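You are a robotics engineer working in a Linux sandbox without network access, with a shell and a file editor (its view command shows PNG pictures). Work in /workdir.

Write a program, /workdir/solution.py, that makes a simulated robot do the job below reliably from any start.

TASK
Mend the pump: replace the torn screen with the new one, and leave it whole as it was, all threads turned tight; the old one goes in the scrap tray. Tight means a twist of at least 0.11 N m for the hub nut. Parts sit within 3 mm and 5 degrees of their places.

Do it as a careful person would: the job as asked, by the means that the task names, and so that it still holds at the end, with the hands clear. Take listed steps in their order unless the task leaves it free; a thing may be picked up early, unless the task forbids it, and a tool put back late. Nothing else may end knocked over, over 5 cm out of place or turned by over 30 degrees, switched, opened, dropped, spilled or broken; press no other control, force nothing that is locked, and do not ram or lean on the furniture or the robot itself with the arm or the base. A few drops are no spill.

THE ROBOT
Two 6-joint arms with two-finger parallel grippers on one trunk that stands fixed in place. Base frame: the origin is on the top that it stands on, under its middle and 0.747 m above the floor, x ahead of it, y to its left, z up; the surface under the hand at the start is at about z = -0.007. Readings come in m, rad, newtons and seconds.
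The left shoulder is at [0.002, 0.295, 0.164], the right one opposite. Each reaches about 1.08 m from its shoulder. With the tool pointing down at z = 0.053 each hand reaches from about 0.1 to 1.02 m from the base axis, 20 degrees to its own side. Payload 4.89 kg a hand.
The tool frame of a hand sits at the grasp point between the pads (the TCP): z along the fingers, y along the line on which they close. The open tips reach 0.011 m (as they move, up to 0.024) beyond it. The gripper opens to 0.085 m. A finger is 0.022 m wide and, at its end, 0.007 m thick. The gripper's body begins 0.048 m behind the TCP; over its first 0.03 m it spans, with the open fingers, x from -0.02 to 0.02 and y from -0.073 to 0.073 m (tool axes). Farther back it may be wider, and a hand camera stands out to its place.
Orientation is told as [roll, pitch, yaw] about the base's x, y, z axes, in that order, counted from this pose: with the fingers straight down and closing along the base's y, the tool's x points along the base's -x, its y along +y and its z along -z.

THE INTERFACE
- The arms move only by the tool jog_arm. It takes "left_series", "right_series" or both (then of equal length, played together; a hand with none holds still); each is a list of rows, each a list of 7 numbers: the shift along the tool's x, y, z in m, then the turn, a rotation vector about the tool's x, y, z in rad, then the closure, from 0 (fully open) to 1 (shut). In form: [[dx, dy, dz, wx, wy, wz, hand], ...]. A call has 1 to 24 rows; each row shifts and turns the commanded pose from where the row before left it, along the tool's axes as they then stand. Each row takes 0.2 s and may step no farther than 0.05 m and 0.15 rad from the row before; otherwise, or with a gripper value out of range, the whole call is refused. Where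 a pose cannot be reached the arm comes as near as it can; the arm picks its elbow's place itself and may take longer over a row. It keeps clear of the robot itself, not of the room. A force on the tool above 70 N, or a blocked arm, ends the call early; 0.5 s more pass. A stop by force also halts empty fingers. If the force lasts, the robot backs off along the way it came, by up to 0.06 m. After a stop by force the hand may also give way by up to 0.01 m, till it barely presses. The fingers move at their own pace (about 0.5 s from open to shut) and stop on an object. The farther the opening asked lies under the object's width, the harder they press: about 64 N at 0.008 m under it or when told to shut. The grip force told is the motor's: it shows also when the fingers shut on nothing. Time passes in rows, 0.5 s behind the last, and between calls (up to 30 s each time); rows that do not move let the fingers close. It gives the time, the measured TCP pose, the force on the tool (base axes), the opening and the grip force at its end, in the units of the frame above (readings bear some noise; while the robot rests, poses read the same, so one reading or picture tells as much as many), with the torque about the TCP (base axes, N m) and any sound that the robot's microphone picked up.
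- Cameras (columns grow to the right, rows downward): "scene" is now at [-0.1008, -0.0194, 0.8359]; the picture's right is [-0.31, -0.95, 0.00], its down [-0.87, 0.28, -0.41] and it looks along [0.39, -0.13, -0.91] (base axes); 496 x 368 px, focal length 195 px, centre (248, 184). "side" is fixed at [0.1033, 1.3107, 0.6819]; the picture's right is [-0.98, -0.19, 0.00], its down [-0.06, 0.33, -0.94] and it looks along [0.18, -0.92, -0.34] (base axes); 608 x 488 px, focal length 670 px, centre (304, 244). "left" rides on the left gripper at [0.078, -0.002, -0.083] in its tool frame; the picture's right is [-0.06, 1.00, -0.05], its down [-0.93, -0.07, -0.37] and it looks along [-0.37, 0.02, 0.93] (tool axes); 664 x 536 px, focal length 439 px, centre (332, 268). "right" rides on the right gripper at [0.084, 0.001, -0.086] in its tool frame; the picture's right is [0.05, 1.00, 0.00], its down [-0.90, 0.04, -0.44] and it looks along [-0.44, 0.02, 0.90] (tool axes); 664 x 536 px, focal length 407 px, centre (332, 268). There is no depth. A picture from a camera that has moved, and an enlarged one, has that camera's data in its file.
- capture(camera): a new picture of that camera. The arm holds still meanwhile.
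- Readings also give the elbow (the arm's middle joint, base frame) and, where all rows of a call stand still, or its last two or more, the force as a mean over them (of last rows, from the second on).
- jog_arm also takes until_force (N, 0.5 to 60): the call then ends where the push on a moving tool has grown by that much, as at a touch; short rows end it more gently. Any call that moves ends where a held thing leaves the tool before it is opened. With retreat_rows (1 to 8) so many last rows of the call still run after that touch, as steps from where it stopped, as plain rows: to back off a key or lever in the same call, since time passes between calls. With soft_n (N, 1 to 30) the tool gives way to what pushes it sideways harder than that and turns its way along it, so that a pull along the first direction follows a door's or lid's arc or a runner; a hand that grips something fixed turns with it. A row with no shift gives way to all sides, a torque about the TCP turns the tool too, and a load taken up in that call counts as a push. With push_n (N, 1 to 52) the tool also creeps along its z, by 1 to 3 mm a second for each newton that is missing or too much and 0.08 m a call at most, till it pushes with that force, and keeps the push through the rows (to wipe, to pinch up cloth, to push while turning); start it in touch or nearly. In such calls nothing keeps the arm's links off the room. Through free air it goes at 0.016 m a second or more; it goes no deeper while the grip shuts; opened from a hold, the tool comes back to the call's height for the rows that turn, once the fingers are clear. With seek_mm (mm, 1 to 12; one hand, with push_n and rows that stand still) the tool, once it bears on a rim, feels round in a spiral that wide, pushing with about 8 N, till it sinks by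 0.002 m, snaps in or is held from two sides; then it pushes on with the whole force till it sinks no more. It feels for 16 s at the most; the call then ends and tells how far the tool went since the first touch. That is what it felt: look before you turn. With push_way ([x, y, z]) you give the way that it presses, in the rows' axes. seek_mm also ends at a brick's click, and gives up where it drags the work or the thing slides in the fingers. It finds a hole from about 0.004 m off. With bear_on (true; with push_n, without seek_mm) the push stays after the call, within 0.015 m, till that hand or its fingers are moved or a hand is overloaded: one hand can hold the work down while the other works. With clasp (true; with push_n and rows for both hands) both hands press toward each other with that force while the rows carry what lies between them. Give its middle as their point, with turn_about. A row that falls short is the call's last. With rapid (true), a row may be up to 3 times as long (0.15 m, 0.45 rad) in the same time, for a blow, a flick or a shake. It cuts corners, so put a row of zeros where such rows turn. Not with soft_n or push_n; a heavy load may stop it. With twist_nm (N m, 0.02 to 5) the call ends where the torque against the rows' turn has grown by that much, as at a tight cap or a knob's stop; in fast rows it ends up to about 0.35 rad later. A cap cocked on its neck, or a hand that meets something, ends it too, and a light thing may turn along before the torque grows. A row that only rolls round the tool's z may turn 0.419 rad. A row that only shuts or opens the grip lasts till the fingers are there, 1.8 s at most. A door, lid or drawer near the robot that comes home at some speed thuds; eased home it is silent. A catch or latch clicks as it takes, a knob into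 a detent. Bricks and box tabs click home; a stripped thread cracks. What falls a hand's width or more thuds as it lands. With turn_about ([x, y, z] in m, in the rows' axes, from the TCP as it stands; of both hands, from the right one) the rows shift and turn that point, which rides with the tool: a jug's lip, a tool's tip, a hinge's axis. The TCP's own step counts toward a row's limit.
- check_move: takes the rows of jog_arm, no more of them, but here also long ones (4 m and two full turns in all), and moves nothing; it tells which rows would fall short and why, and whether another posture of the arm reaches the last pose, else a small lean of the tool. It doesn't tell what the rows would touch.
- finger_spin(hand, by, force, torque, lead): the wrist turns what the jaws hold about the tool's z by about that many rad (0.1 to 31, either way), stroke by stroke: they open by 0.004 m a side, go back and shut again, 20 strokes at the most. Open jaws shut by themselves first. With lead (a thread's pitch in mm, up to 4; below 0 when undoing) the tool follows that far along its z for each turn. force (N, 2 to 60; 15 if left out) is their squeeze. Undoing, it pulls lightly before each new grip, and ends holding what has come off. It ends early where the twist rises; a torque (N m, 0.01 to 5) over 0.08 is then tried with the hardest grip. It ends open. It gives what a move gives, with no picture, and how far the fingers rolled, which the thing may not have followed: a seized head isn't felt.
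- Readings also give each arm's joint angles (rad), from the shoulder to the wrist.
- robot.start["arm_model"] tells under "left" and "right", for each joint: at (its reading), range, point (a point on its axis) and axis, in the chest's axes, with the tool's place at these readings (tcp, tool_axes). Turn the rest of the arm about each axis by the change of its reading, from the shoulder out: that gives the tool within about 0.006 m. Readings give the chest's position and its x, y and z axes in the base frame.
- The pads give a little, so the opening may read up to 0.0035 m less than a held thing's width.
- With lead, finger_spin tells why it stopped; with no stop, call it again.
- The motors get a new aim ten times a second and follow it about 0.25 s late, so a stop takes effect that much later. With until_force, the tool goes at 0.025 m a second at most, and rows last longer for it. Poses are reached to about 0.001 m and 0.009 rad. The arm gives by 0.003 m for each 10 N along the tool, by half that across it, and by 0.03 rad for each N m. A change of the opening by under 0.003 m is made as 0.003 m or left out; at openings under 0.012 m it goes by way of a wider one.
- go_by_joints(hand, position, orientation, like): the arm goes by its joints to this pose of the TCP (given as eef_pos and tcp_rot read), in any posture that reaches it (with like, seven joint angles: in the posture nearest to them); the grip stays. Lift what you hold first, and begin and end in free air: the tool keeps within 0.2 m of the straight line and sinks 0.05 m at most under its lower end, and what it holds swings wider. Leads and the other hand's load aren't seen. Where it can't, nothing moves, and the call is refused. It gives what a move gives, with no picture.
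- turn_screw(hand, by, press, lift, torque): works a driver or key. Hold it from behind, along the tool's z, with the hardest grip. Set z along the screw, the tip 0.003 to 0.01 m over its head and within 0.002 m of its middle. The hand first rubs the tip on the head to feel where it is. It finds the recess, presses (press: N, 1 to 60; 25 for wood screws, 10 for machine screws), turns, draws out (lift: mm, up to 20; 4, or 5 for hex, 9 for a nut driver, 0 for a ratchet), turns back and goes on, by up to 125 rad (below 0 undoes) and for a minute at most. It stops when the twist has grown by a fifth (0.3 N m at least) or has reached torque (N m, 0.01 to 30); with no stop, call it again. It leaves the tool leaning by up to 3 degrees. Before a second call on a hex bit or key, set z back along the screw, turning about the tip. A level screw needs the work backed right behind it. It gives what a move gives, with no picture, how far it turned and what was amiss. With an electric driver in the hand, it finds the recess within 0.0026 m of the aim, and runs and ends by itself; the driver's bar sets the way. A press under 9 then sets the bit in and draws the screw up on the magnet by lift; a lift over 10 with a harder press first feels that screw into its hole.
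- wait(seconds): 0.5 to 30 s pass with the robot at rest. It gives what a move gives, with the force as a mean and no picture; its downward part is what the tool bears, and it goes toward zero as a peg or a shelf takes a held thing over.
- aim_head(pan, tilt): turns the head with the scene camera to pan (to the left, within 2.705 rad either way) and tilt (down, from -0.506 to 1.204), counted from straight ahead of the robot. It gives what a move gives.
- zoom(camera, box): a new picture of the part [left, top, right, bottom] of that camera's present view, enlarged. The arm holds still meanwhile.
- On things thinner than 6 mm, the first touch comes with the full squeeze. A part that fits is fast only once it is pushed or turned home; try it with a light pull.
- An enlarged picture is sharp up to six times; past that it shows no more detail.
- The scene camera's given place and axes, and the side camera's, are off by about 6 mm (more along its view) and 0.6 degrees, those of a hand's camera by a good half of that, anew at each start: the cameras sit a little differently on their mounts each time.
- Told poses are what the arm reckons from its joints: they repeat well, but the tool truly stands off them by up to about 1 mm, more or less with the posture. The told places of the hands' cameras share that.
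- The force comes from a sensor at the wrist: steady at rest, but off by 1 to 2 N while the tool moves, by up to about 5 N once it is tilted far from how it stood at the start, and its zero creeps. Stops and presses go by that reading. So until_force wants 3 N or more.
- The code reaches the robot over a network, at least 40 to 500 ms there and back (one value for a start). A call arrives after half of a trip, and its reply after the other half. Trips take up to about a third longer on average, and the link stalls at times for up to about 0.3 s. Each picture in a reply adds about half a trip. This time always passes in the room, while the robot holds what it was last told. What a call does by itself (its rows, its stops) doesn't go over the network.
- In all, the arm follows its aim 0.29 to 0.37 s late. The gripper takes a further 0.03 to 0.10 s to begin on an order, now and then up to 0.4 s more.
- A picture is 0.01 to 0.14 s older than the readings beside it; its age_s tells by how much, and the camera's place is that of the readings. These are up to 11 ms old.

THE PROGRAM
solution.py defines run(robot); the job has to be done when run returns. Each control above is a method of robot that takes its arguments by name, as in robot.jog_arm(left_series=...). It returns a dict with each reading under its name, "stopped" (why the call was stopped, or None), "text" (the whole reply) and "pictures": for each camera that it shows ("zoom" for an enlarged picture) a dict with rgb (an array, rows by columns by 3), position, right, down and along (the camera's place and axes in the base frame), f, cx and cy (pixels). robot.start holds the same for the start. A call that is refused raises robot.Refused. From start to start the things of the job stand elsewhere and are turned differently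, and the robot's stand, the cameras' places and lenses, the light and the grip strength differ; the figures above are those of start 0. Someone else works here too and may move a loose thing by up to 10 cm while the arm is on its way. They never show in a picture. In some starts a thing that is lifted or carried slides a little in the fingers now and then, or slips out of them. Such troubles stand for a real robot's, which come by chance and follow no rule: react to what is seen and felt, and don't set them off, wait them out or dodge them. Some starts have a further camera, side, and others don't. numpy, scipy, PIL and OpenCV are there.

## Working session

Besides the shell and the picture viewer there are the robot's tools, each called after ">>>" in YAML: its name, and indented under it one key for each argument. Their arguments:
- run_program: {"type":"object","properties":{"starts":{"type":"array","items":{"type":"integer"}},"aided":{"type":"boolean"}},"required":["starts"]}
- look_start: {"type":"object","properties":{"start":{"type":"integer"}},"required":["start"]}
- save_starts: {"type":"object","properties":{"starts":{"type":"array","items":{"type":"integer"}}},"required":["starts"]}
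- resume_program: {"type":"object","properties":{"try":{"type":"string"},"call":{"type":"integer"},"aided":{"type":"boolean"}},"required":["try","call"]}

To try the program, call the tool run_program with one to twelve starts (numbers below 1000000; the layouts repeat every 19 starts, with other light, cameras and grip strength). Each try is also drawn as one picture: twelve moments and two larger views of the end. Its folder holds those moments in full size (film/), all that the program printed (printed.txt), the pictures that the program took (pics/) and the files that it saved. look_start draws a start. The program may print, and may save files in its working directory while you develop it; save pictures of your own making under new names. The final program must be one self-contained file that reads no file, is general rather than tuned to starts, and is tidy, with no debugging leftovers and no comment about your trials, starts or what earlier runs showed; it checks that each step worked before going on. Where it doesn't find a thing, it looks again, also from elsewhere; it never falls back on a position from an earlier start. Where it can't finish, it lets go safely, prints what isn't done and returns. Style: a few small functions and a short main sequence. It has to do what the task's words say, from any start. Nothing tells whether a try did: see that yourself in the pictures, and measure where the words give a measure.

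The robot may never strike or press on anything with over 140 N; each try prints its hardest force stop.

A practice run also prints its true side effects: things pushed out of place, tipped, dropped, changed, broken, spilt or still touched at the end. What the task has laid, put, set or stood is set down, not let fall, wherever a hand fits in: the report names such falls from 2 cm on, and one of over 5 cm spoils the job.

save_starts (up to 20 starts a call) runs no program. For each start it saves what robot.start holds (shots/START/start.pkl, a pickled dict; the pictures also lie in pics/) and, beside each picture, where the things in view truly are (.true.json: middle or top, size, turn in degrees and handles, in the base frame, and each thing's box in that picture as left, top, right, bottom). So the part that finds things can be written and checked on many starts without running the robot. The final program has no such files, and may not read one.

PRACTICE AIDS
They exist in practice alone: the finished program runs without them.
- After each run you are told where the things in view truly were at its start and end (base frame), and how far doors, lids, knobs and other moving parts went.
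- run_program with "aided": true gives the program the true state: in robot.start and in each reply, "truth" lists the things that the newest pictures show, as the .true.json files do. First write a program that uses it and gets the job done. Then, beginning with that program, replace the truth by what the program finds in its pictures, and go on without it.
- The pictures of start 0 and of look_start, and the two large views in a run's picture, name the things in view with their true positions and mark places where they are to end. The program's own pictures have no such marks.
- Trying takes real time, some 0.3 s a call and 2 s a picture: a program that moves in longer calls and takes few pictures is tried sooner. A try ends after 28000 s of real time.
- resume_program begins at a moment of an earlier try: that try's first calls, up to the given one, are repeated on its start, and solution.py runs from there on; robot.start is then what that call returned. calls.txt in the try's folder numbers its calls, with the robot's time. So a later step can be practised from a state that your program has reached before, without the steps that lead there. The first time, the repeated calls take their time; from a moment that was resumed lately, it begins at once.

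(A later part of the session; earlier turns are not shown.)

```bash
cd /workdir && cat dev/main.py
```

```text
"""Mend the pump: strip it, scrap the torn screen, fit the new one and build the pump up again.

Places on the bench are complex numbers x + iy. The hands are steered by their fingertips.
"""
from contextlib import suppress
from dataclasses import dataclass

import cv2
import numpy as np
from scipy import ndimage, signal
from scipy.spatial.transform import Rotation

TIP = 0.0238        # reach of the nearly shut fingertips beyond the TCP
WRIST = 0.27        # from the fingertips back to the wrist
LEAN = 0.55         # a hand that leans this much lets the spindle pass beside its palm
TRAVEL = 0.31       # fingertip height for crossing the bench
PUMP_TOP = 0.165    # nominal height of the whole pump
SPINDLE_TOP = 0.154
TRAY_SIDE, TRAY_FLOOR = 0.185, 0.004
TIGHT = 0.2         # N m, with a margin over the 0.11 asked for
CELL = 0.01
GRID = np.arange(-0.1, 0.9, CELL)[:, None] + 1j * np.arange(-0.9, 0.9, CELL)


class Trouble(Exception):
    """A step did not work."""


@dataclass(eq=False)
class Part:
    name: str
    colour: str
    folds: int          # rotational symmetry where the part's turn matters, else 0
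    seat: float         # height of its foot in the built pump
    width: float        # of the hub that is gripped
    grip: float         # fingertip height over its foot
    reach: float        # its greatest radius
    circles: np.ndarray  # radius and height of its round edges; the colour lies inside the first
    xy: complex = 0
    z: float = 0
    turn: float = 0     # a yaw at which the hand grips it squarely
    home: float = 0     # its turn in the pump as found
    laid: bool = False  # it was laid down with the hand at that yaw
    hand: object = None

    def squared(self, yaw, turn):
        """Of the yaws that look alike to this turn, the one nearest to the given yaw."""
        return yaw + wrap(turn - yaw, 2 * np.pi / self.folds) if self.folds else yaw


def pump_parts(scale):
    """The parts at the given multiple of their nominal size."""
    screen = (0.058, 0.031, 0.007, 0.0635), [(0.0635, 0.005), (0.016, 0.017), (0.0073, 0.017)]
    table = [
        ('cap', 'yellow', 0, (0.145, 0.0206, 0.002, 0.011),
         [(0.0104, 0.013), (0.0104, 0), (0.006, 0.02)]),
        ('nut', 'red', 8, (0.1275, 0.0297, 0.0035, 0.016),
         [(0.0153, 0.0145), (0.0153, 0), (0.004, 0.0145)]),
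        ('spray arm', 'white', 2, (0.108, 0.043, 0.003, 0.128),
         [(0.0216, 0.019), (0.0216, 0), (0.0072, 0.019)]),
        ('ring', 'brass', 0, (0.0947, 0.029, 0.0025, 0.015),
         [(0.015, 0.0132), (0.015, 0), (0.0073, 0.0132)]),
        ('guard', 'blue', 8, (0.0755, 0.034, 0.008, 0.0655),
         [(0.0649, 0.006), (0.0176, 0.019), (0.0594, 0.006)]),
        ('torn screen', 'any', 0, *screen),
        ('new screen', 'white', 0, *screen),
        ('housing', 'any', 0, (0, 0.03, 0, 0.0703), [(0.0703, 0.07), (0.0647, 0.07)])]
    return {name: Part(name, colour, folds, *np.multiply(sizes, scale), np.multiply(circles, scale))
            for name, colour, folds, sizes, circles in table}


def wrap(angle, period=2 * np.pi):
    return (angle + period / 2) % period - period / 2


# ---------------------------------------------------------------- pictures

def project(pic, xy, z):
    """Columns and rows at which a picture shows these places."""
    rays = np.stack([xy.real, xy.imag, np.full(xy.shape, z)], -1) - pic['position']
    depth = np.maximum(rays @ pic['along'], 1e-3) / pic['f']
    return ((pic['cx'] + rays @ pic['right'] / depth).astype('f4'),
            (pic['cy'] + rays @ pic['down'] / depth).astype('f4'))


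def from_above(pic, xy, z):
    """The picture redrawn on a level grid of places."""
    return cv2.remap(pic['rgb'], *project(pic, xy, z), cv2.INTER_LINEAR)


def square(cells):
    ticks = np.arange(-cells, cells + 1)
    return ticks[:, None] + 1j * ticks


def coloured(rgb, colour):
    hue, sat, val = cv2.split(cv2.cvtColor(cv2.blur(rgb, (3, 3)), cv2.COLOR_RGB2HSV))
    yellow = (hue >= 10) & (hue <= 40) & (sat > 95)
    return {'yellow': yellow,
            'brass': yellow | (val > 215),
            'red': ((hue <= 13) | (hue >= 165)) & (sat > 70),
            'orange': ((hue <= 15) | (hue >= 170)) & (sat > 110),
            'blue': (hue >= 85) & (hue <= 125) & (sat > 45),
            'white': (sat < 110) & (val > 90),
            'any': val > 0}[colour] & (val > 30)


def circle_votes(view, radius):
    """For each cell away from the border, the share of a circle round it that lies on an edge."""
    blur = max(1.0, 0.012 * radius)
    tone = cv2.GaussianBlur(np.log(view.astype('f4') + 30), (0, 0), blur)
    along, across = np.gradient(tone, axis=(0, 1))
    edges = ((along + 1j * across) ** 2).sum(-1)
    edges /= abs(edges) + (0.05 / blur) ** 2
    round_ = square(int(radius) + 5)
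    weight = np.exp(-((abs(round_) - radius) / blur) ** 2)
    kernel = weight * np.exp(-2j * np.angle(round_)) / weight.sum()
    return signal.fftconvolve(edges, kernel, 'valid').real


def match(pic, part, near, z, span):
    """Score (0 to 1) and place of what looks most like the part standing at height z."""
    cell = (pic['position'][2] - z) / pic['f']
    cells = int(span / cell)
    radii = part.circles[:, 0] / cell
    views = [from_above(pic, near + cell * square(cells + int(radius) + 5), z + height)
             for radius, height in zip(radii, part.circles[:, 1])]
    votes = np.mean([circle_votes(*pair) for pair in zip(views, radii)], 0)
    band = abs(abs(square(int(radii[0]) + 5)) - radii[0] + 0.003 / cell) < 0.7
    share = signal.fftconvolve(coloured(views[0], part.colour), band / band.sum(), 'valid')
    votes *= np.clip(2 * share, 0, 1)
    places = near + cell * square(cells)
    weight = np.maximum(votes - 0.85 * votes.max(), 0) + 1e-12
    weight[abs(places - places.flat[votes.argmax()]) > 5 * cell] = 0
    return votes.max(), np.average(places, weights=weight)


def grip_turn(pic, part):
    """A hand yaw that lies along the spray arm, or square to the flats of a hub."""
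    outer = min(1.3 * part.reach, 0.05)
    round_ = square(100) * outer / 100
    view = from_above(pic, part.xy + round_, part.z + 0.75 * part.circles[0, 1])
    zone = (abs(round_) < outer) & (abs(round_) > outer / 2)
    shape = coloured(view, part.colour)
    if part.folds == 2:
        shape = view.min(-1) > 0.75 * np.percentile(view.min(-1)[zone], 88)
    corner = np.angle(np.exp(1j * part.folds * np.angle(round_[zone & shape])).sum()) / part.folds
    return corner + (np.pi / 8 if part.folds == 8 else 0)


def match_tray(pic, z):
    """Error in size and place of what looks most like the scrap tray."""
    places = 0.3 + 0.002 * square(350)
    shape = coloured(from_above(pic, places, z + 0.02), 'orange').astype('u1')
    found = [(1.0, 0j)]
    for outline in cv2.findContours(shape, cv2.RETR_EXTERNAL, cv2.CHAIN_APPROX_SIMPLE)[0]:
        (column, row), sides, _ = cv2.minAreaRect(outline)
        sides = 0.002 * np.array([*sides, cv2.contourArea(cv2.convexHull(outline)) ** 0.5])
        found.append((abs(sides - TRAY_SIDE).max(), places[0, 0] + 0.002 * (row + 1j * column)))
    return min(found, key=lambda tray: tray[0])


def bare_bench(pic):
    """Cells of GRID that a picture shows as empty bench: the wide, smooth area of dull grey."""
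    rows, columns = np.indices(pic['rgb'].shape[:2])
    rays = np.stack([columns - pic['cx'], rows - pic['cy'], 0 * rows + pic['f']], -1)
    rays = rays @ [pic['right'], pic['down'], pic['along']] @ pic['tool']
    past_fingers = rays[..., 0] > -0.6 * rays[..., 2]
    pixels = project(pic, GRID, 0)
    seen = cv2.remap(past_fingers.astype('u1'), *pixels, cv2.INTER_NEAREST) > 0
    middle = seen & (abs(GRID.real - 0.3) < 0.15) & (abs(GRID.imag) < 0.45)
    tone = np.log(cv2.GaussianBlur(pic['rgb'], (0, 0), 2).astype('f4') + 20)
    tones = cv2.remap(tone, *pixels, cv2.INTER_NEAREST)[middle]
    tone -= np.median(tones[tones[:, 0] <= np.percentile(tones[:, 0], 75)], 0)
    smooth = np.hypot(*np.gradient(tone, axis=(0, 1))).max(-1) < 0.03
    grey = (np.ptp(tone, axis=-1) < 0.2) & (abs(tone.mean(-1) - 0.1) < 0.8)
    areas, _ = ndimage.label(ndimage.minimum_filter(smooth & grey, 9) & past_fingers)
    areas = cv2.remap(areas.astype('f4'), *pixels, cv2.INTER_NEAREST).astype(int)
    sizes = np.bincount(areas[middle], minlength=areas.max() + 1)
    return (areas > 0) & (sizes[areas] > 100)


# ---------------------------------------------------------------- one arm

def tool_axes(pose):
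    return Rotation.from_euler('xyz', pose[3:]).as_matrix() @ np.diag([-1.0, 1, -1])


def tip_to_tcp(pose):
    lean, yaw = pose[4:]
    rise = 0.0115 * np.sin(lean)
    return np.array([rise * np.cos(yaw), rise * np.sin(yaw), TIP * np.cos(lean) + rise])


class Hand:
    """An arm with its camera. A pose is the lowest fingertip's x, y, z, then roll, lean and yaw."""

    def __init__(self, robot, side):
        self.robot, self.side, self.reply = robot, side, robot.start
        self.base = complex(*robot.start['arm_model'][side]['point'][0][:2])
        self.sign = np.sign(self.base.imag)
        self.closure, self.heard, self.resting, self.load = 0.0, '', False, None
        self.camera_error = np.zeros(3)
        self.aim = self.pose()

    def read(self, name):
        return np.array(self.reply[f'{self.side}_{name}'])

    def pose(self):
        pose = np.r_[self.read('eef_pos'), self.read('tcp_rot')]
        heading = -self.sign * self.read('joint angles')[0]
        pose[5] = heading + wrap(pose[5] - heading)
        pose[:3] -= tip_to_tcp(pose)
        return pose

    def heading(self, wrist):
        """Direction of the arm's plane with the wrist over this place."""
        reach = np.maximum(abs(wrist - self.base), 0.134)
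        return np.angle(wrist - self.base) + self.sign * np.arcsin(0.133 / reach)

    def jog(self, rows, **limits):
        """Play rows of shifts and turns. True if one of the given limits ended them."""
        for first in range(0, len(rows), 24):
            series = [[*map(float, row), self.closure] for row in rows[first:first + 24]]
            self.reply = self.robot.jog_arm(**{f'{self.side}_series': series}, **limits)
            text, stop = self.reply['text'], self.reply['stopped']
            self.heard += ''.join(line for line in text.splitlines() if line.startswith('heard'))
            if stop and limits and 'held thing' not in stop:
                return True
            if stop or 'out of reach' in text:
                self.aim = self.pose()
                raise Trouble(stop or f'the {self.side} hand cannot reach its goal')
        return False

    def rows_to(self, goal, step, turn):
        """Rows that lead to a pose, on an arc round the arm's base."""
        change = goal - self.aim
        start, end = (complex(*pose[:2]) - self.base for pose in (self.aim, goal))
        sweep = np.log(end) - np.log(start)
        length = np.hypot(abs(sweep) * max(abs(start), abs(end)), change[2])
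        if change[:5].any() or goal[4]:
            turn = min(turn, 0.14)
        count = int(max(length / step, np.linalg.norm(change[3:]) / turn)) + 1
        frames = []
        for share in np.linspace(0, 1, count + 1):
            pose, xy = self.aim + share * change, start * np.exp(share * sweep)
            frames.append((tip_to_tcp(pose) + [xy.real, xy.imag, pose[2]], tool_axes(pose)))
        return [np.r_[axes.T @ (there - here), Rotation.from_matrix(axes.T @ next_axes).as_rotvec()].round(9)
                for (here, axes), (there, next_axes) in zip(frames, frames[1:])]

    def go(self, xy=None, z=None, yaw=None, lean=None, step=0.044, turn=0.41, **limits):
        """Move to a pose; what is left out stays. True if one of the given limits ended the move."""
        wanted = ([None, None] if xy is None else [xy.real, xy.imag]) + [z, 0, lean, yaw]
        goal = np.array([old if new is None else new for old, new in zip(self.aim, wanted)])
        self.resting = False
        stopped = self.jog(self.rows_to(goal, step, turn), **limits)
        self.aim = np.where(goal != self.aim, self.pose(), goal) if stopped else goal
        return stopped

    def feel(self, z, force=6):
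        """Move gently up or down to z. True if something was in the way."""
        return self.go(z=z, step=0.005, until_force=force)

    def settle(self, xy, z, yaw, lean):
        """Go to a nearby pose in free air, and take up what the arm is short of it."""
        self.go(xy, z, yaw, lean)
        error = self.pose() - self.aim
        if abs(error[:3]).max() > 0.0006 or abs(error[3:]).max() > 0.009:
            self.aim = self.pose()
            self.go(xy, z, yaw, lean)

    def travel(self, xy, z, yaw, lean):
        """Go to a pose; if it is not close by, then over the top of all that stands on the bench."""
        if abs(xy - complex(*self.aim[:2])) > 0.03 or abs(self.aim[4:] - [lean, yaw]).max() > 0.45:
            if self.aim[2] < TRAVEL:
                self.go(z=TRAVEL)
            self.go(xy, max(z, TRAVEL), yaw, lean)
        if z < TRAVEL or abs(z - self.aim[2]) + abs(lean - self.aim[4]) > 0:
            self.settle(xy, z, yaw, lean)

    def grip(self, opening):
        """Open or shut the jaws, and tell the width that they came to."""
        closure = float(np.clip(1 - opening / 0.085, 0, 1))
        if closure != self.closure:
            self.closure = closure
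            self.jog([np.zeros(6)])
        return self.read('width')

    def overlook(self):
        """Rise and tip the hand about its wrist for a picture of all that lies round the fingertips."""
        x, y, _, _, lean, yaw = self.aim
        self.travel(complex(x, y) + WRIST * np.sin(lean) / 2 * np.exp(1j * yaw), TRAVEL + 0.04, yaw, lean / 2)
        self.grip(0.085)
        return self.look()

    def twist(self, end, pace, slack):
        """Turn clockwise up to a yaw, inching on once the twist has risen. True when it stays tight."""
        while self.aim[5] > end:
            felt = self.go(yaw=max(self.aim[5] - 23 * pace, end), turn=pace, twist_nm=0.07)
            for _ in range(70 if felt or self.read('torque')[2] > slack + 0.06 else 0):
                self.go(yaw=self.aim[5] - 0.008)
                if self.read('torque')[2] > slack + TIGHT:
                    return True
        return False

    def ease(self):
        """Squeeze a held thing no harder than carrying it needs."""
        if self.read('grasp_force') > 60:
            self.grip(self.read('width') - 0.008 * 55 / self.read('grasp_force'))

    def holds(self, part):
        return self.load is part and self.read('width') > 0.085 * (1 - self.closure) + 0.002

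    def look(self):
        pic = dict(self.robot.capture(camera=self.side)['pictures'][self.side])
        pic['tool'] = tool_axes(self.pose())
        pic['position'] = pic['position'] + pic['tool'] @ self.camera_error
        return pic


# ---------------------------------------------------------------- the bench

class Bench:
    """What is known of the work place, and the steps of the job."""
< truncated lines 326-474 >
...       + np.exp((0.16 - past_shoulder) / 0.015) + 0.1 * abs(yaw - np.angle(xy - hand.base)))

    def spare_place(self, hand, part):
        """Crowding, place and hand yaw of the roomiest empty spot for laying a part on the bench."""
        taken = ~self.free | (abs(GRID - hand.base) < 0.15) | (abs(GRID - self.tray) < 0.1)
        for other in self.parts.values():
            if other is not part:
                along = (GRID - other.xy) * np.exp(-1j * other.turn)
                taken |= (abs(along) < other.reach + 0.005) & (abs(along.imag) < other.circles[0, 0] + 0.005)
        xy = GRID[~taken & (GRID.real > 0.1)][:, None] + np.zeros(9)
        yaw = np.angle(xy - hand.base) + np.linspace(-1.4, 1.4, 9)
        radius = part.circles[0, 0]
        body = [(xy + share * (part.reach - radius) * np.exp(1j * yaw), radius) for share in np.linspace(-1, 1, 7)]
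        cost = (self.crowding(taken, body) / 3 + self.crowding(taken, [(xy, part.width / 2 + 0.025)])
                + self.arm_crowding(hand, xy, yaw, LEAN if radius > 0.05 else 0) + 0.3 * abs(xy - self.pump))
        arm = self.parts['spray arm']
        ends = self.pump + np.array([1, -1]) * arm.reach * np.exp(1j * arm.home)
        if part.seat > arm.seat and abs(ends - hand.base).min() < 0.235:
            cost += 100 * (hand.sign * hand.heading(xy) > 0)    # the shoulder would brush the spray arm
        return cost.min(), xy.flat[cost.argmin()], yaw.flat[cost.argmin()]

    def stance(self, hand, part, xy):
        """The yaw and lean with which to grip a part at a place."""
        yaw = np.angle(xy - hand.base)
        lean = LEAN if part.circles[0, 0] > 0.05 else 0
        if abs(xy - self.pump) > 0.03:
            lean = LEAN if abs(xy - hand.base) < 0.275 else lean
            yaws = yaw + np.linspace(-1.4, 1.4, 17)
            yaw = yaws[(self.arm_crowding(hand, xy + 0 * yaws, yaws, lean) + part.laid * abs(yaws - part.turn)).argmin()]
        elif lean:
            yaw = self.open_side()
        return part.squared(yaw, part.turn), lean

    # ------------------------------------------------------------ taking and placing

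    def above(self, part):
        """A height at which the fingers are clear of a part, and of the spindle that it sits on."""
        return self.z + PUMP_TOP * self.scale + 0.015 if part in self.stack else part.z + 0.05

    def sight(self, hand, part):
        """Bring the open hand over a part and measure where it is; look farther if it has moved."""
        self.rest(self.other(hand))
        for attempt in range(5):
            xy = self.pump if part in self.stack else part.xy
            hand.travel(xy, self.above(part) + part.circles[0, 0], *self.stance(hand, part, xy))
            hand.grip(part.width + 0.03)
            pic = hand.look()
            score, found = match(pic, part, xy, part.z, 0.025)
            centred = score > 0.3 and abs(found - xy) < 0.006
            if score < 0.3:
                score, found = match(hand.overlook(), part, xy, part.z, 0.17)
            if score < 0.3:
                self.survey(-0.03 * attempt)
                score, found = self.best_match(self.pictures, part, 0.3, part.z, 0.65)
            if score > 0.25:
                part.xy, self.pump = found, found if part in self.stack else self.pump
            if centred:
                part.turn = part.squared(part.turn, part.folds and grip_turn(pic, part))
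                return
        raise Trouble(f'the {part.name} is not to be seen')

    def grasp(self, part):
        hand = part.hand
        self.sight(hand, part)
        hand.travel(part.xy, self.above(part), *self.stance(hand, part, part.xy))
        hand.grip(part.width + 0.016)
        if hand.feel(part.z + part.grip) and hand.aim[2] > part.z + part.grip + 0.003:
            raise Trouble(f'something is in the way of gripping the {part.name}')
        if abs(hand.grip(0) - part.width) > 0.0035:
            hand.grip(part.width + 0.03)
            raise Trouble(f'the jaws did not shut on the {part.name}')
        hand.load = part

    def lift(self, part):
        """Raise a gripped part; if it is on the pump, then slowly until it is off the spindle."""
        hand = part.hand
        hand.ease()
        if part in self.stack:
            if hand.feel(max(self.z + SPINDLE_TOP * self.scale + part.grip + 0.008, hand.aim[2]), 10):
                hand.feel(part.z + part.grip)
                raise Trouble(f'the {part.name} sticks on the spindle')
            self.stack.remove(part)
        hand.go(z=TRAVEL, step=0.025)

    def let_go(self, part):
        part.hand.grip(part.width + 0.016)
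        part.hand.load = None
        part.hand.go(z=max(part.hand.aim[2], self.above(part)), step=0.025)

    def set_down(self, part, xy, z, yaw):
        hand = part.hand
        hand.travel(xy, z + part.grip + 0.045, yaw, hand.aim[4])
        if not hand.feel(z + part.grip - 0.008, 5) or hand.aim[2] > z + part.grip + 0.012:
            raise Trouble(f'the {part.name} found no level place to lie')
        part.xy, part.z, part.turn, part.laid = xy, z, yaw, True
        self.let_go(part)

    def lay_aside(self, part):
        _, xy, yaw = self.spare_place(part.hand, part)
        self.set_down(part, xy, self.z, yaw)

    def check_hold(self, part):
        x, y, z = part.hand.pose()[:3]
        score, xy = match(part.hand.look(), part, complex(x, y), z - part.grip, 0.012)
        print('   HOLD', part.name, round(score, 2), np.round(1e3 * (xy - complex(x, y)) * np.exp(-1j * part.hand.aim[5]), 1))

    def thread_on(self, part, proud):
        """Lower a held part over the spindle until it bears, at most so far proud of its seat."""
        hand, lean = part.hand, part.hand.aim[4]
        yaw = self.open_side() if lean > 0.2 else np.angle(self.pump - hand.base)
        yaw = part.squared(yaw, part.home)
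        hand.travel(self.pump, self.z + SPINDLE_TOP * self.scale + part.grip + 0.02, yaw, lean)
        self.check_hold(part)
        seated = self.z + part.seat + part.grip
        for _ in range(7):
            level = hand.aim[2]
            hand.feel(seated - 0.006)
            if hand.aim[2] < seated + proud:
                part.xy, part.z, part.turn = self.pump, max(hand.aim[2], seated) - part.grip, yaw
                self.stack.append(part)
                return
            if hand.aim[2] > level - 0.0015:
                down = tool_axes(hand.aim).T @ [0, 0, -1]
                hand.jog([np.zeros(6)] * 2, push_n=8, seek_mm=6, push_way=down.tolist())
                hand.aim[:3] = hand.pose()[:3]
        raise Trouble(f'the {part.name} does not go down the spindle')

    def recover(self, part):
        """After a failed step: lay the part aside if it is still held, else note where it fell."""
        hand = part.hand
        if hand.load is not part:
            return
        if hand.holds(part) and part not in self.stack:
            hand.go(z=TRAVEL, step=0.01)
            return self.lay_aside(part)
        if part not in self.stack:
            part.xy, part.z = complex(*hand.aim[:2]), self.z
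            if abs(part.xy - self.pump) < 0.01:
                part.z = self.z + part.seat
                self.stack.append(part)
        self.let_go(part)

    def persist(self, step, name):
        """Do a step with a part, trying again if it fails."""
        for tries_left in reversed(range(5)):
            try:
                return step(self.parts[name])
            except Trouble as trouble:
                print(f'{name}: {trouble}')
                self.recover(self.parts[name])
                if not tries_left:
                    raise

    # ------------------------------------------------------------ steps of the job

    def choose_hand(self, part):
        """Give a part to the hand that has more room to lay it down."""
        crowding = [self.spare_place(hand, part)[0] for hand in self.hands]
        if min(crowding) > 30:
            raise Trouble(f'there is no room on the bench for the {part.name}')
        part.hand = self.hands[int(crowding[0] > crowding[1] + 0.5)]

    def take_off(self, part):
        if part in self.stack:
            self.choose_hand(part)
        self.grasp(part)
        if part.name == 'guard' and part in self.stack:
            part.home = part.turn
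        self.lift(part)
        self.lay_aside(part)

    def pull_off(self, cap):
        """Pull the cap off while the other hand holds the pump down."""
        hand, helper = self.hands
        side = self.open_side()
        self.grasp(cap)
        slack = hand.read('contact_force')[2]
        spot = self.pump + 0.063 * self.scale * np.exp(
            1j * (side + wrap(self.parts['spray arm'].turn - side, np.pi / 2)))
        beside, over = spot + 0.1 * np.exp(1j * side), self.z + self.parts['nut'].seat + 0.015
        helper.grip(0)
        helper.travel(beside, over, side, 0.8)
        try:
            helper.go(spot, step=0.02)
            if not helper.feel(self.z + self.parts['guard'].seat, 5):
                raise Trouble('the pump was not felt under the holding hand')
            helper.go(z=helper.aim[2] - 0.007, step=0.003)
            for _ in range(5):
                hand.go(z=hand.aim[2] + 0.0045, step=0.002)
                if hand.read('contact_force')[2] > slack - 3:
                    break
            else:
                hand.go(z=cap.z + cap.grip, step=0.003)
                raise Trouble('the cap does not come off')
        finally:
            helper.go(z=over, step=0.01)
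            helper.go(beside)
            self.rest(helper)
        self.lift(cap)
        self.lay_aside(cap)

    def strokes(self, nut, way):
        """Grip the nut anew again and again; yield the yaw at which each stroke is to end."""
        hand = nut.hand
        end = hand.heading(self.pump) + way * 7 * np.pi / 8
        for _ in range(16):
            yield end
            hand.go(z=max(hand.pose()[2] + way * 0.0003, self.z + nut.seat + 0.002))
            hand.grip(nut.width + 0.011)
            hand.go(yaw=nut.squared(end - way * 7 * np.pi / 4, hand.aim[5]))
            if abs(hand.grip(0) - nut.width) > 0.0035:
                raise Trouble('the jaws lost the nut')
            nut.z = hand.pose()[2] - nut.grip
        raise Trouble('the nut turns without end')

    def unscrew(self, nut):
        """Turn the nut back under a light pull until it follows the hand."""
        self.choose_hand(nut)
        hand = nut.hand
        self.grasp(nut)
        slack = hand.read('contact_force')[2]
        for end in self.strokes(nut, 1):
            hand.go(z=hand.pose()[2] + 0.0035)
            hand.go(yaw=end)
            if hand.read('contact_force')[2] > slack - 3 and not hand.feel(hand.aim[2] + 0.01):
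                break
        self.lift(nut)
        self.lay_aside(nut)

    def scrap(self, part):
        hand = part.hand
        self.sight_tray(part)
        self.grasp(part)
        self.lift(part)
        self.set_down(part, self.tray, self.z + TRAY_FLOOR, self.stance(hand, part, self.tray)[0])
        self.sight(hand, part)
        self.sight_tray(part)
        if abs(part.xy - self.tray) > 0.035:
            raise Trouble(f'the {part.name} is not in the tray')

    def sight_tray(self, part):
        hand = part.hand
        self.rest(self.other(hand))
        hand.travel(self.tray, TRAVEL, *self.stance(hand, part, self.tray))
        error, tray = match_tray(hand.overlook(), self.z)
        if error > 0.015:
            self.survey()
            error, tray = min((match_tray(pic, self.z) for pic in self.pictures), key=lambda tray: tray[0])
        if error > 0.03:
            raise Trouble('the tray is not to be seen')
        self.tray = tray

    def fetch(self, part, proud):
        """Measure where the pump stands, then bring a part from the bench onto its spindle."""
        if part not in self.stack:
            self.sight(part.hand, self.stack[-1])
            self.grasp(part)
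            self.lift(part)
            self.thread_on(part, proud)
            self.let_go(part)

    def refit(self, part):
        """Put a part back on the pump, turned as it was found."""
        hand = part.hand
        self.fetch(part, 0.007)
        for _ in range(4 if part.folds else 0):
            self.sight(hand, part)
            error = wrap(part.home - part.turn, 2 * np.pi / part.folds)
            if abs(error) < 0.045:
                return
            self.grasp(part)
            hand.go(yaw=hand.aim[5] + error, turn=0.05)
            self.let_go(part)

    def screw_on(self, nut):
        """Run the nut down its thread under a light push, twist it tight and feel that it is home."""
        hand = nut.hand
        self.fetch(nut, 0.017)
        self.grasp(nut)
        seat, slack = self.z + nut.seat, hand.read('torque')[2]
        for end in self.strokes(nut, -1):
            hand.go(z=hand.pose()[2] - 0.002)
            if hand.twist(end, 0.3 if nut.z > seat + 0.004 else 0.15, slack):
                break
        nut.z, top = seat, seat + nut.circles[0, 1]
        self.let_go(nut)
        if self.touch(hand, self.pump, top, hand.aim[5], 0.018) > top + 0.002:
            self.unscrew(nut)
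            raise Trouble('the nut got tight before it was home')

    def press_on(self, cap):
        """Set the cap on the spindle and press on its top until it snaps home."""
        hand = cap.hand
        hand.heard = ''
        self.fetch(cap, 0.004)
        top = self.z + PUMP_TOP * self.scale
        height = self.touch(hand, self.pump, top, hand.aim[5])
        for force in (25, 40, 52):
            if 'snap' not in hand.heard:
                hand.go(z=height + 0.001, step=0.01)
                hand.jog([np.zeros(6)] * 10, push_n=force)
                hand.aim[2] = hand.pose()[2]
                hand.go(z=top + 0.03, step=0.01)
        if 'snap' not in hand.heard or self.touch(hand, self.pump, top, hand.aim[5]) > top + 0.002:
            raise Trouble('the cap does not snap home')


def run(robot):
    bench = Bench(robot)
    steps = [(bench.pull_off, 'cap'), (bench.unscrew, 'nut'), (bench.take_off, 'spray arm'),
             (bench.take_off, 'ring'), (bench.take_off, 'guard'), (bench.scrap, 'torn screen'),
             (bench.refit, 'new screen'), (bench.refit, 'guard'), (bench.refit, 'ring'),
             (bench.refit, 'spray arm'), (bench.screw_on, 'nut'), (bench.press_on, 'cap')]
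    try:
        bench.find_work()
        bench.measure()
        while steps:
            bench.persist(*steps[0])
            steps.pop(0)
        print('The pump is mended.')
    except (Trouble, robot.Refused) as trouble:
        undone = ', '.join(f'{step.__name__.replace("_", " ")} the {name}' for step, name in steps)
        print(f'Stopped because {trouble}. Not done: {undone}.')
    for hand in sorted(bench.hands, key=lambda hand: hand.resting):
        with suppress(Trouble, robot.Refused):
            bench.rest(hand)
```

```bash
cd /workdir && cat dev/harness.py && cat dev/s.sh dev/p.sh dev/l.py dev/ed.py && ls
```

```text
# ======================= DEV HARNESS =======================
import pickle as _pk, sys as _sys, time as _time
_NAMES={'cap':'spindle cap','nut':'hub nut','ring':'bearing ring','guard':'filter guard','housing':'pump housing'}
_H0=[]; _HELD=[]; _T={}; _LOG=[]; _N=[0]; _B=[None]; _CLK=[0]; _STATES={}
class _Robot:
    def __init__(s,r): s._r=r; s.start=r.start; s.Refused=r.Refused; s._note(r.start)
    def _note(s,rep):
        if 'clock' in rep: _CLK[0]=rep['clock']
        for t in rep.get('truth',[]) or []:
            o=_T.get(t['name']); k='centre' if 'centre' in t else 'top'
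            if o and k in o and np.hypot(*(np.array(o[k])-t[k])[:2])>0.008 and _B[0]:
                if not any(h.load and abs(complex(*h.read('eef_pos')[:2])-complex(*o[k][:2]))<0.03 for h in _B[0].hands):
                    print('   !! MOVED',_N[0],t['name'],o[k],'->',t[k],t.get('yaw'),t.get('tilt'))
            _T[t['name']]=t
    def __getattr__(s,n):
        f=getattr(s._r,n)
        def g(**k):
            rep=f(**k); _N[0]+=1; s._note(rep)
            for l in rep['text'].split('\n'):
                if l.startswith('heard') or 'out of reach' in l or 'since the first' in l: print('   |',_N[0],l[:200])
            if 'twist_nm' in k and (rep.get('stopped') or k['twist_nm']==1):
                sd='left' if 'left_series' in k else 'right'; print('      tw',_N[0],bool(rep.get('stopped')),'yaw',rep[sd+'_tcp_rot'][2],'Tz',rep[sd+'_torque'][2],'nut',_tr('nut')[1],'housing',_tr('housing')[1])
            if _HELD and 'left_width' in rep:
                p=_HELD[0]; sd=p.hand.side; t=_tr(p.name)
                off=(np.array(t[0])-rep[sd+'_eef_pos']); o=complex(*off[:2])*np.exp(-1j*rep[sd+'_tcp_rot'][2]); v=np.array([o.real*1e3,o.imag*1e3,off[2]*1e3,t[2]])
                if len(_HELD)==1: _HELD.append(v)
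                elif abs(v-_HELD[1]).max()>2.2: print('   !! SLID',_N[0],p.name,np.round(v-_HELD[1],1),t,'tcp z',rep[sd+'_eef_pos'][2]); _HELD[1]=v
                if p.hand.load is None: _HELD.clear()
            if rep.get('stopped') and 'asked' not in rep['stopped']: print('   | STOP',_N[0],rep['stopped'][:200])
            return rep
        return g
def _tr(name):
    t=_T.get(_NAMES.get(name,name))
    return (t['centre'],t['yaw'],t['tilt'],t['foot_top_z'][0]) if t and 'centre' in t else None
def _c(z): return '(%.4f,%.4f)'%(z.real,z.imag)
_match=match
def match(pic,part,near,z,span):
    s,xy=_match(pic,part,near,z,span)
    if span<0.25:
        t=_tr(part.name)
        print('     match',_N[0],part.name,'span',span,'score %.2f'%s,_c(xy),'err mm %s dz %.1f'%(np.round((xy-complex(*t[0][:2]))*1e3,1),(z-t[3])*1e3) if t else '')
        _LOG[-1].setdefault('m',[]).append((part.name,near,z,span,s,xy,_B[0].scale))
    return s,xy
_gt=grip_turn
def grip_turn(pic,part):
    a=_gt(pic,part); t=_tr(part.name)
    print('     turn',part.name,'%.1f'%np.degrees(a),'err %.1f'%np.degrees(wrap(a-np.radians(t[1]+(22.5 if part.folds==8 else 0)),2*np.pi/part.folds)) if t else '')
    return a
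_look=Hand.look
def _l(s):
    p=_look(s); q={k:v for k,v in p.items() if k!='rgb'}
    _LOG.append(dict(n=_N[0],side=s.side,pic=q,pose=s.pose(),truth=dict(_T),bias=s.camera_error.copy())); return p
Hand.look=_l
def _state():
    b=_B[0]; d={k:v for k,v in b.__dict__.items() if k not in('hands','parts','stack','pictures')}
    P={n:{k:(v.side if k=='hand' and v else v) for k,v in p.__dict__.items() if k in('xy','z','turn','home','hand')} for n,p in b.parts.items()}
    H=[{k:(v.copy() if hasattr(v,'shape') and v.shape else v) for k,v in h.__dict__.items() if k not in('robot','reply')} for h in b.hands]
    return _pk.dumps((d,P,H,[p.name for p in b.stack]))
def _trace(cls,name):
    f=getattr(cls,name,None)
    if f is None: return
    def g(s,*a,**k):
        part=next((x for x in a if isinstance(x,Part)),None); hand=s if isinstance(s,Hand) else next((x for x in a if isinstance(x,Hand)),part and part.hand)
        if name=='measure': _H0.append(_tr('housing'))
        if name=='persist': _STATES[_N[0]]=_state(); print('== call',_N[0],'t',_CLK[0],a[0].__name__,a[1:])
        t0=_time.process_time(); r=f(s,*a,**k)
        if name=='persist': return r
        if name=='grasp':
            _HELD[:]=[part]; t=_tr(part.name); off=np.array(t[0])-hand.read('eef_pos'); o=complex(*off[:2])*np.exp(-1j*hand.pose()[5]); _HELD.append(np.array([o.real*1e3,o.imag*1e3,off[2]*1e3,t[2]]))
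        o=[('  ' if cls is Bench else '    ')+name,_N[0],part.name if part else '',hand.side if hand else '']
        if name=='spare_place': o+=['cost %.2f'%r[0],_c(r[1]),round(r[2],2)]
        elif name in('find_work','measure'): o+=[_c(s.pump),_c(s.tray),'z %.4f scale %.3f'%(s.z,s.scale),'cpu %.1f'%(_time.process_time()-t0),_tr('housing'),_T.get('pump housing',{}).get('size')]
        elif name=='calibrate': o+=[_c(s.pump),np.round(hand.camera_error*1e3,1),_tr('cap')]
        elif name=='sight_tray': o+=[_c(s.tray),_T.get('scrap tray')and(_T['scrap tray'].get('top') or _T['scrap tray'].get('centre'))]
        elif name=='search': o+=[_c(part.xy),_tr(part.name)]
        else: o+=[r,'pose',np.round(hand.pose(),4).tolist(),'F',hand.read('contact_force').tolist(),'Tz',hand.read('torque')[2],'w',hand.read('width'),hand.read('grasp_force'),_tr(part.name) if part else '']
        print(*o); return r
    g.__name__=name; setattr(cls,name,g)
for _n in 'persist find_work measure calibrate touch search spare_place grasp lift thread_on set_down sight_tray let_go'.split(): _trace(Bench,_n)
_trace(Hand,'feel')
_st=Bench.strokes
def _s(s,nut,way):
    for e in _st(s,nut,way):
        try: yield e
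        finally:
            h=nut.hand; print('     stroke',_N[0],'z %.4f'%h.pose()[2],'F',h.read('contact_force').tolist(),'Tz',h.read('torque')[2],'w',h.read('width'),_tr('nut'))
Bench.strokes=_s
_init=Bench.__init__
def _i(s,r): _init(s,r); _B[0]=s
Bench.__init__=_i
_run=run
def run(robot):
    try: _run(_Robot(robot))
    finally:
        _pk.dump((_LOG,_STATES),open('log.pkl','wb'))
        try:
            H=_tr('housing'); sc=_T['pump housing']['size'][2]/0.154
            print('FINAL housing moved %.1f mm %d deg;'%(1e3*np.hypot(*(np.array(H[0])-_H0[0][0])[:2]),(H[1]-_H0[0][1]+180)%360-180),*['%s(%.0f,%.1f,%d,%d)'%(n,1e3*np.hypot(*(np.array(_tr(n)[0])-H[0])[:2]),1e3*(_tr(n)[3]-H[3]-p.seat),(_tr(n)[1]-H[1]+180)%360-180,_tr(n)[2]) for n,p in pump_parts(sc).items() if n not in('housing','torn screen') and _tr(n)])
        except Exception as e: print('FINAL ?',e)
        print('END t',_CLK[0]); print(' '*2600)
#!/bin/bash
# summary of a run number
for d in $(ls -d runs/$1_start* | sort -t t -k3 -n); do echo "### $d"; grep -E '^[A-Za-z]|!!|thud|crack|STOP|out of reach' $d/printed.txt | grep -vE 'sank and bears|^END' | sed -e 's/, /,/g; s/stopped in row [0-9]* //; s/; the commanded pose is now the measured one//; s/approached as far as the arm can: row [0-9]*//' | cut -c1-${2:-190}; done
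#!/bin/bash
# compact print: dev/p.sh RUN from to
grep -v '^\.\.\.' runs/$1/printed.txt | grep -v '^  set_down' | sed -e 's/ None pose/ /; s/, /,/g; s/stopped in row [0-9]* //; s/; the commanded pose is now the measured one//; s/span 0.025 //' | awk -v a=${2:-0} -v b=${3:-99999} '{for(i=1;i<=4;i++) if($i ~ /^[0-9]+$/){n=$i+0;break}} n>=a && n<=b' | cut -c1-${4:-220}
"""helpers: load looks of a harness run"""
import pickle, glob, re, sys, numpy as np, cv2
sys.path.insert(0,'/workdir/dev')
def looks(run):
    log,states=pickle.load(open(f'/workdir/runs/{run}/log.pkl','rb'))
    files=sorted((f for f in glob.glob(f'/workdir/runs/{run}/pics/*.png') if not f.split('/')[-1].startswith('000_')),key=lambda f:int(f.split('/')[-1].split('_')[0]))
    assert len(files)==len(log),(len(files),len(log))
    for l,f in zip(log,files): l['file']=f
    return log,states
def pic(l):
    p=dict(l['pic']); p['rgb']=cv2.imread(l['file'])[...,::-1].copy(); return p
def mont(ims,cols,out):
    h=max(i.shape[0] for i in ims); w=max(i.shape[1] for i in ims)
    M=np.zeros((h*((len(ims)+cols-1)//cols),w*cols,3),'u1')
    for k,i in enumerate(ims): M[k//cols*h:k//cols*h+i.shape[0],k%cols*w:k%cols*w+i.shape[1]]=i
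    cv2.imwrite(out,M[...,::-1])
"""tiny editing helpers for dev/main.py"""
import re
class Ed:
    def __init__(s,f='/workdir/dev/main.py'): s.f=f; s.s=open(f).read()
    def rep(s,a,b,n=1):
        assert s.s.count(a)==n or (n==0 and a in s.s),(a,s.s.count(a)); s.s=s.s.replace(a,b)
    def func(s,name,new):
        m=re.search(r'^    def %s\(.*?(?=^    def |^    @|^    # ---|^def |^\n\n)'%name,s.s,re.S|re.M); assert m,name
        s.s=s.s[:m.start()]+new.lstrip('\n')+('\n' if new and not s.s[m.end():].startswith('\n') else '')+s.s[m.end():]
    def top(s,name,new):
        m=re.search(r'^def %s\(.*?(?=^\n\n|\Z)'%name,s.s,re.S|re.M); assert m,name
        s.s=s.s[:m.start()]+new.lstrip('\n')+s.s[m.end():]
    def save(s): open(s.f,'w').write(s.s)
dev
m.png
m2.png
m_scene0.png
m_scene1.png
pics
runs
shots
solution.py
start0
tab.py
```

```bash
cd /workdir && sed -n 322,478p dev/main.py
```

```text
class Bench:
    """What is known of the work place, and the steps of the job."""

    def __init__(self, robot):
        self.hands = [Hand(robot, 'left'), Hand(robot, 'right')]
        self.z, self.scale, self.pump, self.tray = 0.0, 1.0, None, None
        self.parts, self.stack, self.pictures, self.free = {}, [], [], None

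    def resting_place(self, hand):
        """Where an idle hand waits; its shoulder then stays turned away from a pump that stands close."""
        close = self.pump is not None and abs(self.pump - hand.base) < 0.3
        return 0.44 + 1j * hand.sign * (0.17 if close else 0.27)

    def rest(self, hand):
        if not hand.resting:
            hand.travel(self.resting_place(hand), 0.5, 0, 0.1)
            hand.resting = True

    def other(self, hand):
        return self.hands[self.hands[0] is hand]

    def survey(self, shift=0.0):
        """Take pictures of the whole bench from above."""
        self.pictures = []
        for hand in sorted(self.hands, key=lambda hand: hand.aim[2]):
            self.rest(hand)
        for hand in self.hands:
            for x, y, lean in ((0.44, 0.27, 0.1), (0.4, 0.28, 0.5), (0.38, 0.08, 0.5), (0.33, 0.1, 0)):
                hand.go(x + shift + 1j * hand.sign * y, 0.5, 0, lean)
                self.pictures.append(hand.look())
            self.rest(hand)

    def best_match(self, pictures, part, near, z, span):
        return max((match(pic, part, near, z, span) for pic in pictures), key=lambda found: found[0])

    def find_work(self):
        """Find the pump by its guard, the tray and the empty parts of the bench."""
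        for shift in (0, -0.07, -0.12):
            self.survey(shift)
            score = 0
            for scale in np.arange(0.9, 1.22, 0.035):
                guard = pump_parts(scale)['guard']
                found = self.best_match(self.pictures, guard, 0.35, guard.seat, 0.3)
                if found[0] > score:
                    (score, pump), self.scale = found, scale
            error, self.tray = min((match_tray(pic, 0) for pic in self.pictures), key=lambda tray: tray[0])
            if score > 0.2 and error < 0.03:
                self.pump = pump
                self.hands.sort(key=lambda hand: abs(pump - hand.base))
                self.free = np.any([bare_bench(pic) for pic in self.pictures], 0)
                return
        raise Trouble('the pump or the tray is not to be seen')

    def calibrate(self, hand):
        """Find the pump's axis and the error in the camera's told place from three views of the cap."""
        self.rest(self.other(hand))
        cap, bearing = pump_parts(self.scale)['cap'], np.angle(self.pump - hand.base)
        over = self.z + PUMP_TOP * self.scale + 0.04
        hand.grip(0.07)
        hand.travel(self.pump, over, bearing - 1.4, 0)
        rows, seen = [], []
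        for swing, aside in ((-1.4, 0.01j), (0, -0.05j), (1.4, 0.01j)):
            hand.go(self.pump - hand.sign * aside * np.exp(1j * (bearing + swing)), over, bearing + swing)
            pic = hand.look()
            score, xy = match(pic, cap, self.pump, self.z + cap.seat, 0.04)
            if score < 0.2:
                raise Trouble('the cap is not to be seen')
            ray = [xy.real, xy.imag, self.z + cap.seat + 0.01] - pic['position']
            rows.append(np.c_[np.eye(2), -np.c_[np.eye(2), -ray[:2] / ray[2]] @ pic['tool']])
            seen += [xy.real, xy.imag]
        solution = np.linalg.lstsq(np.vstack(rows), seen, rcond=None)[0]
        self.pump = complex(*solution[:2])
        hand.camera_error += solution[2:]

    def touch(self, hand, xy, z, yaw, opening=0):
        """Feel for the height of a surface that lies at about z."""
        hand.travel(xy, z + 0.03, yaw, 0)
        hand.grip(opening)
        if not hand.go(z=z - 0.03, step=0.003, until_force=4):
            raise Trouble('nothing was felt where a surface should be')
        height = hand.aim[2]
        hand.go(z=height + 0.03, step=0.015)
        return height

    def take_stock(self):
        """Note where the parts are, by the present measures and with the near hand over the pump."""
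        near = self.hands[0]
        self.parts = pump_parts(self.scale)
        new, arm = self.parts['new screen'], self.parts['spray arm']
        self.stack = [part for part in reversed(self.parts.values()) if part is not new]
        for part in self.stack:
            part.xy, part.z, part.hand = self.pump, self.z + part.seat, near
        self.search(new)
        for part, place in ((new, new.xy), (self.parts['torn screen'], self.tray)):
            part.hand = max(self.hands, key=lambda hand: hand.sign * (place - self.pump).imag)
        near.go(self.pump, yaw=self.open_side(), lean=LEAN)
        arm.home = arm.turn = grip_turn(near.look(), arm)

    def measure(self):
        """Feel how high the bench and the pump are, and true both cameras."""
        near, far = self.hands
        self.calibrate(near)
        top = self.touch(near, self.pump, PUMP_TOP * self.scale, near.aim[5])
        self.take_stock()
        _, xy, yaw = self.spare_place(near, self.parts['cap'])
        self.z = self.touch(near, xy, 0, yaw)
        self.scale = (top - self.z) / PUMP_TOP
        self.calibrate(far)
        self.calibrate(near)
        self.take_stock()

    def open_side(self):
        """The direction from the pump in which a leaning hand is clear of both arms."""
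        return -1.13 * self.hands[0].sign

    def search(self, part):
        """Find a part that lies on the bench in the pictures of the last survey."""
        score, xy = self.best_match(self.pictures, part, 0.3, self.z, 0.65)
        if score < 0.25:
            raise Trouble(f'the {part.name} is not to be seen')
        part.xy, part.z = xy, self.z

    # ------------------------------------------------------------ room to work in

    def crowding(self, blocked, discs):
        """How much the given discs (place, radius) lack of a safe gap to the blocked cells."""
        gaps = ndimage.distance_transform_edt(~blocked) * CELL
        total = 0
        for xy, radius in discs:
            cell = (xy - GRID[0, 0]) / CELL
            gap = ndimage.map_coordinates(gaps, [cell.real, cell.imag], order=1) - radius
            total = total + np.exp(-gap / 0.015)
        return total

    def arm_crowding(self, hand, xy, yaw, lean):
        """How near the hand and the wrist come to tall things and to the limits of their reach."""
        tall = ndimage.binary_opening(~self.free, np.ones((3, 3)))
        low = [(self.tray, 0.15), (self.parts['new screen'].xy, 0.1)]
        for place, radius in low + [(each.base, 0.16) for each in self.hands]:
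            tall &= abs(GRID - place) > radius
        idle = self.resting_place(self.other(hand))
        tall |= (abs(GRID) < 0.11) | (abs(GRID - self.pump) < 0.12)
        tall |= hand.sign * (GRID - idle).imag < 0.1
        way = np.exp(1j * yaw)
        wrist, camera = xy + WRIST * np.sin(lean) * way, xy + 0.135 * np.sin(lean - 0.63) * way
        ahead = np.exp(1j * hand.heading(wrist))
        discs = [(xy, 0.06), (camera, 0.03), (wrist, 0.05), (wrist - 0.1 * ahead, 0.05),
                 (wrist + (0.133j * hand.sign - 0.1) * ahead, 0.05)]
        reach, past_shoulder = abs(wrist - hand.base), ((xy - hand.base) / ahead).real
        return (self.crowding(tall, discs) + np.exp((0.29 - reach) / 0.008) + np.exp((reach - 0.7) / 0.05)
                + np.exp((0.16 - past_shoulder) / 0.015) + 0.1 * abs(yaw - np.angle(xy - hand.base)))

    def spare_place(self, hand, part):
        """Crowding, place and hand yaw of the roomiest empty spot for laying a part on the bench."""
        taken = ~self.free | (abs(GRID - hand.base) < 0.15) | (abs(GRID - self.tray) < 0.1)
        for other in self.parts.values():
```

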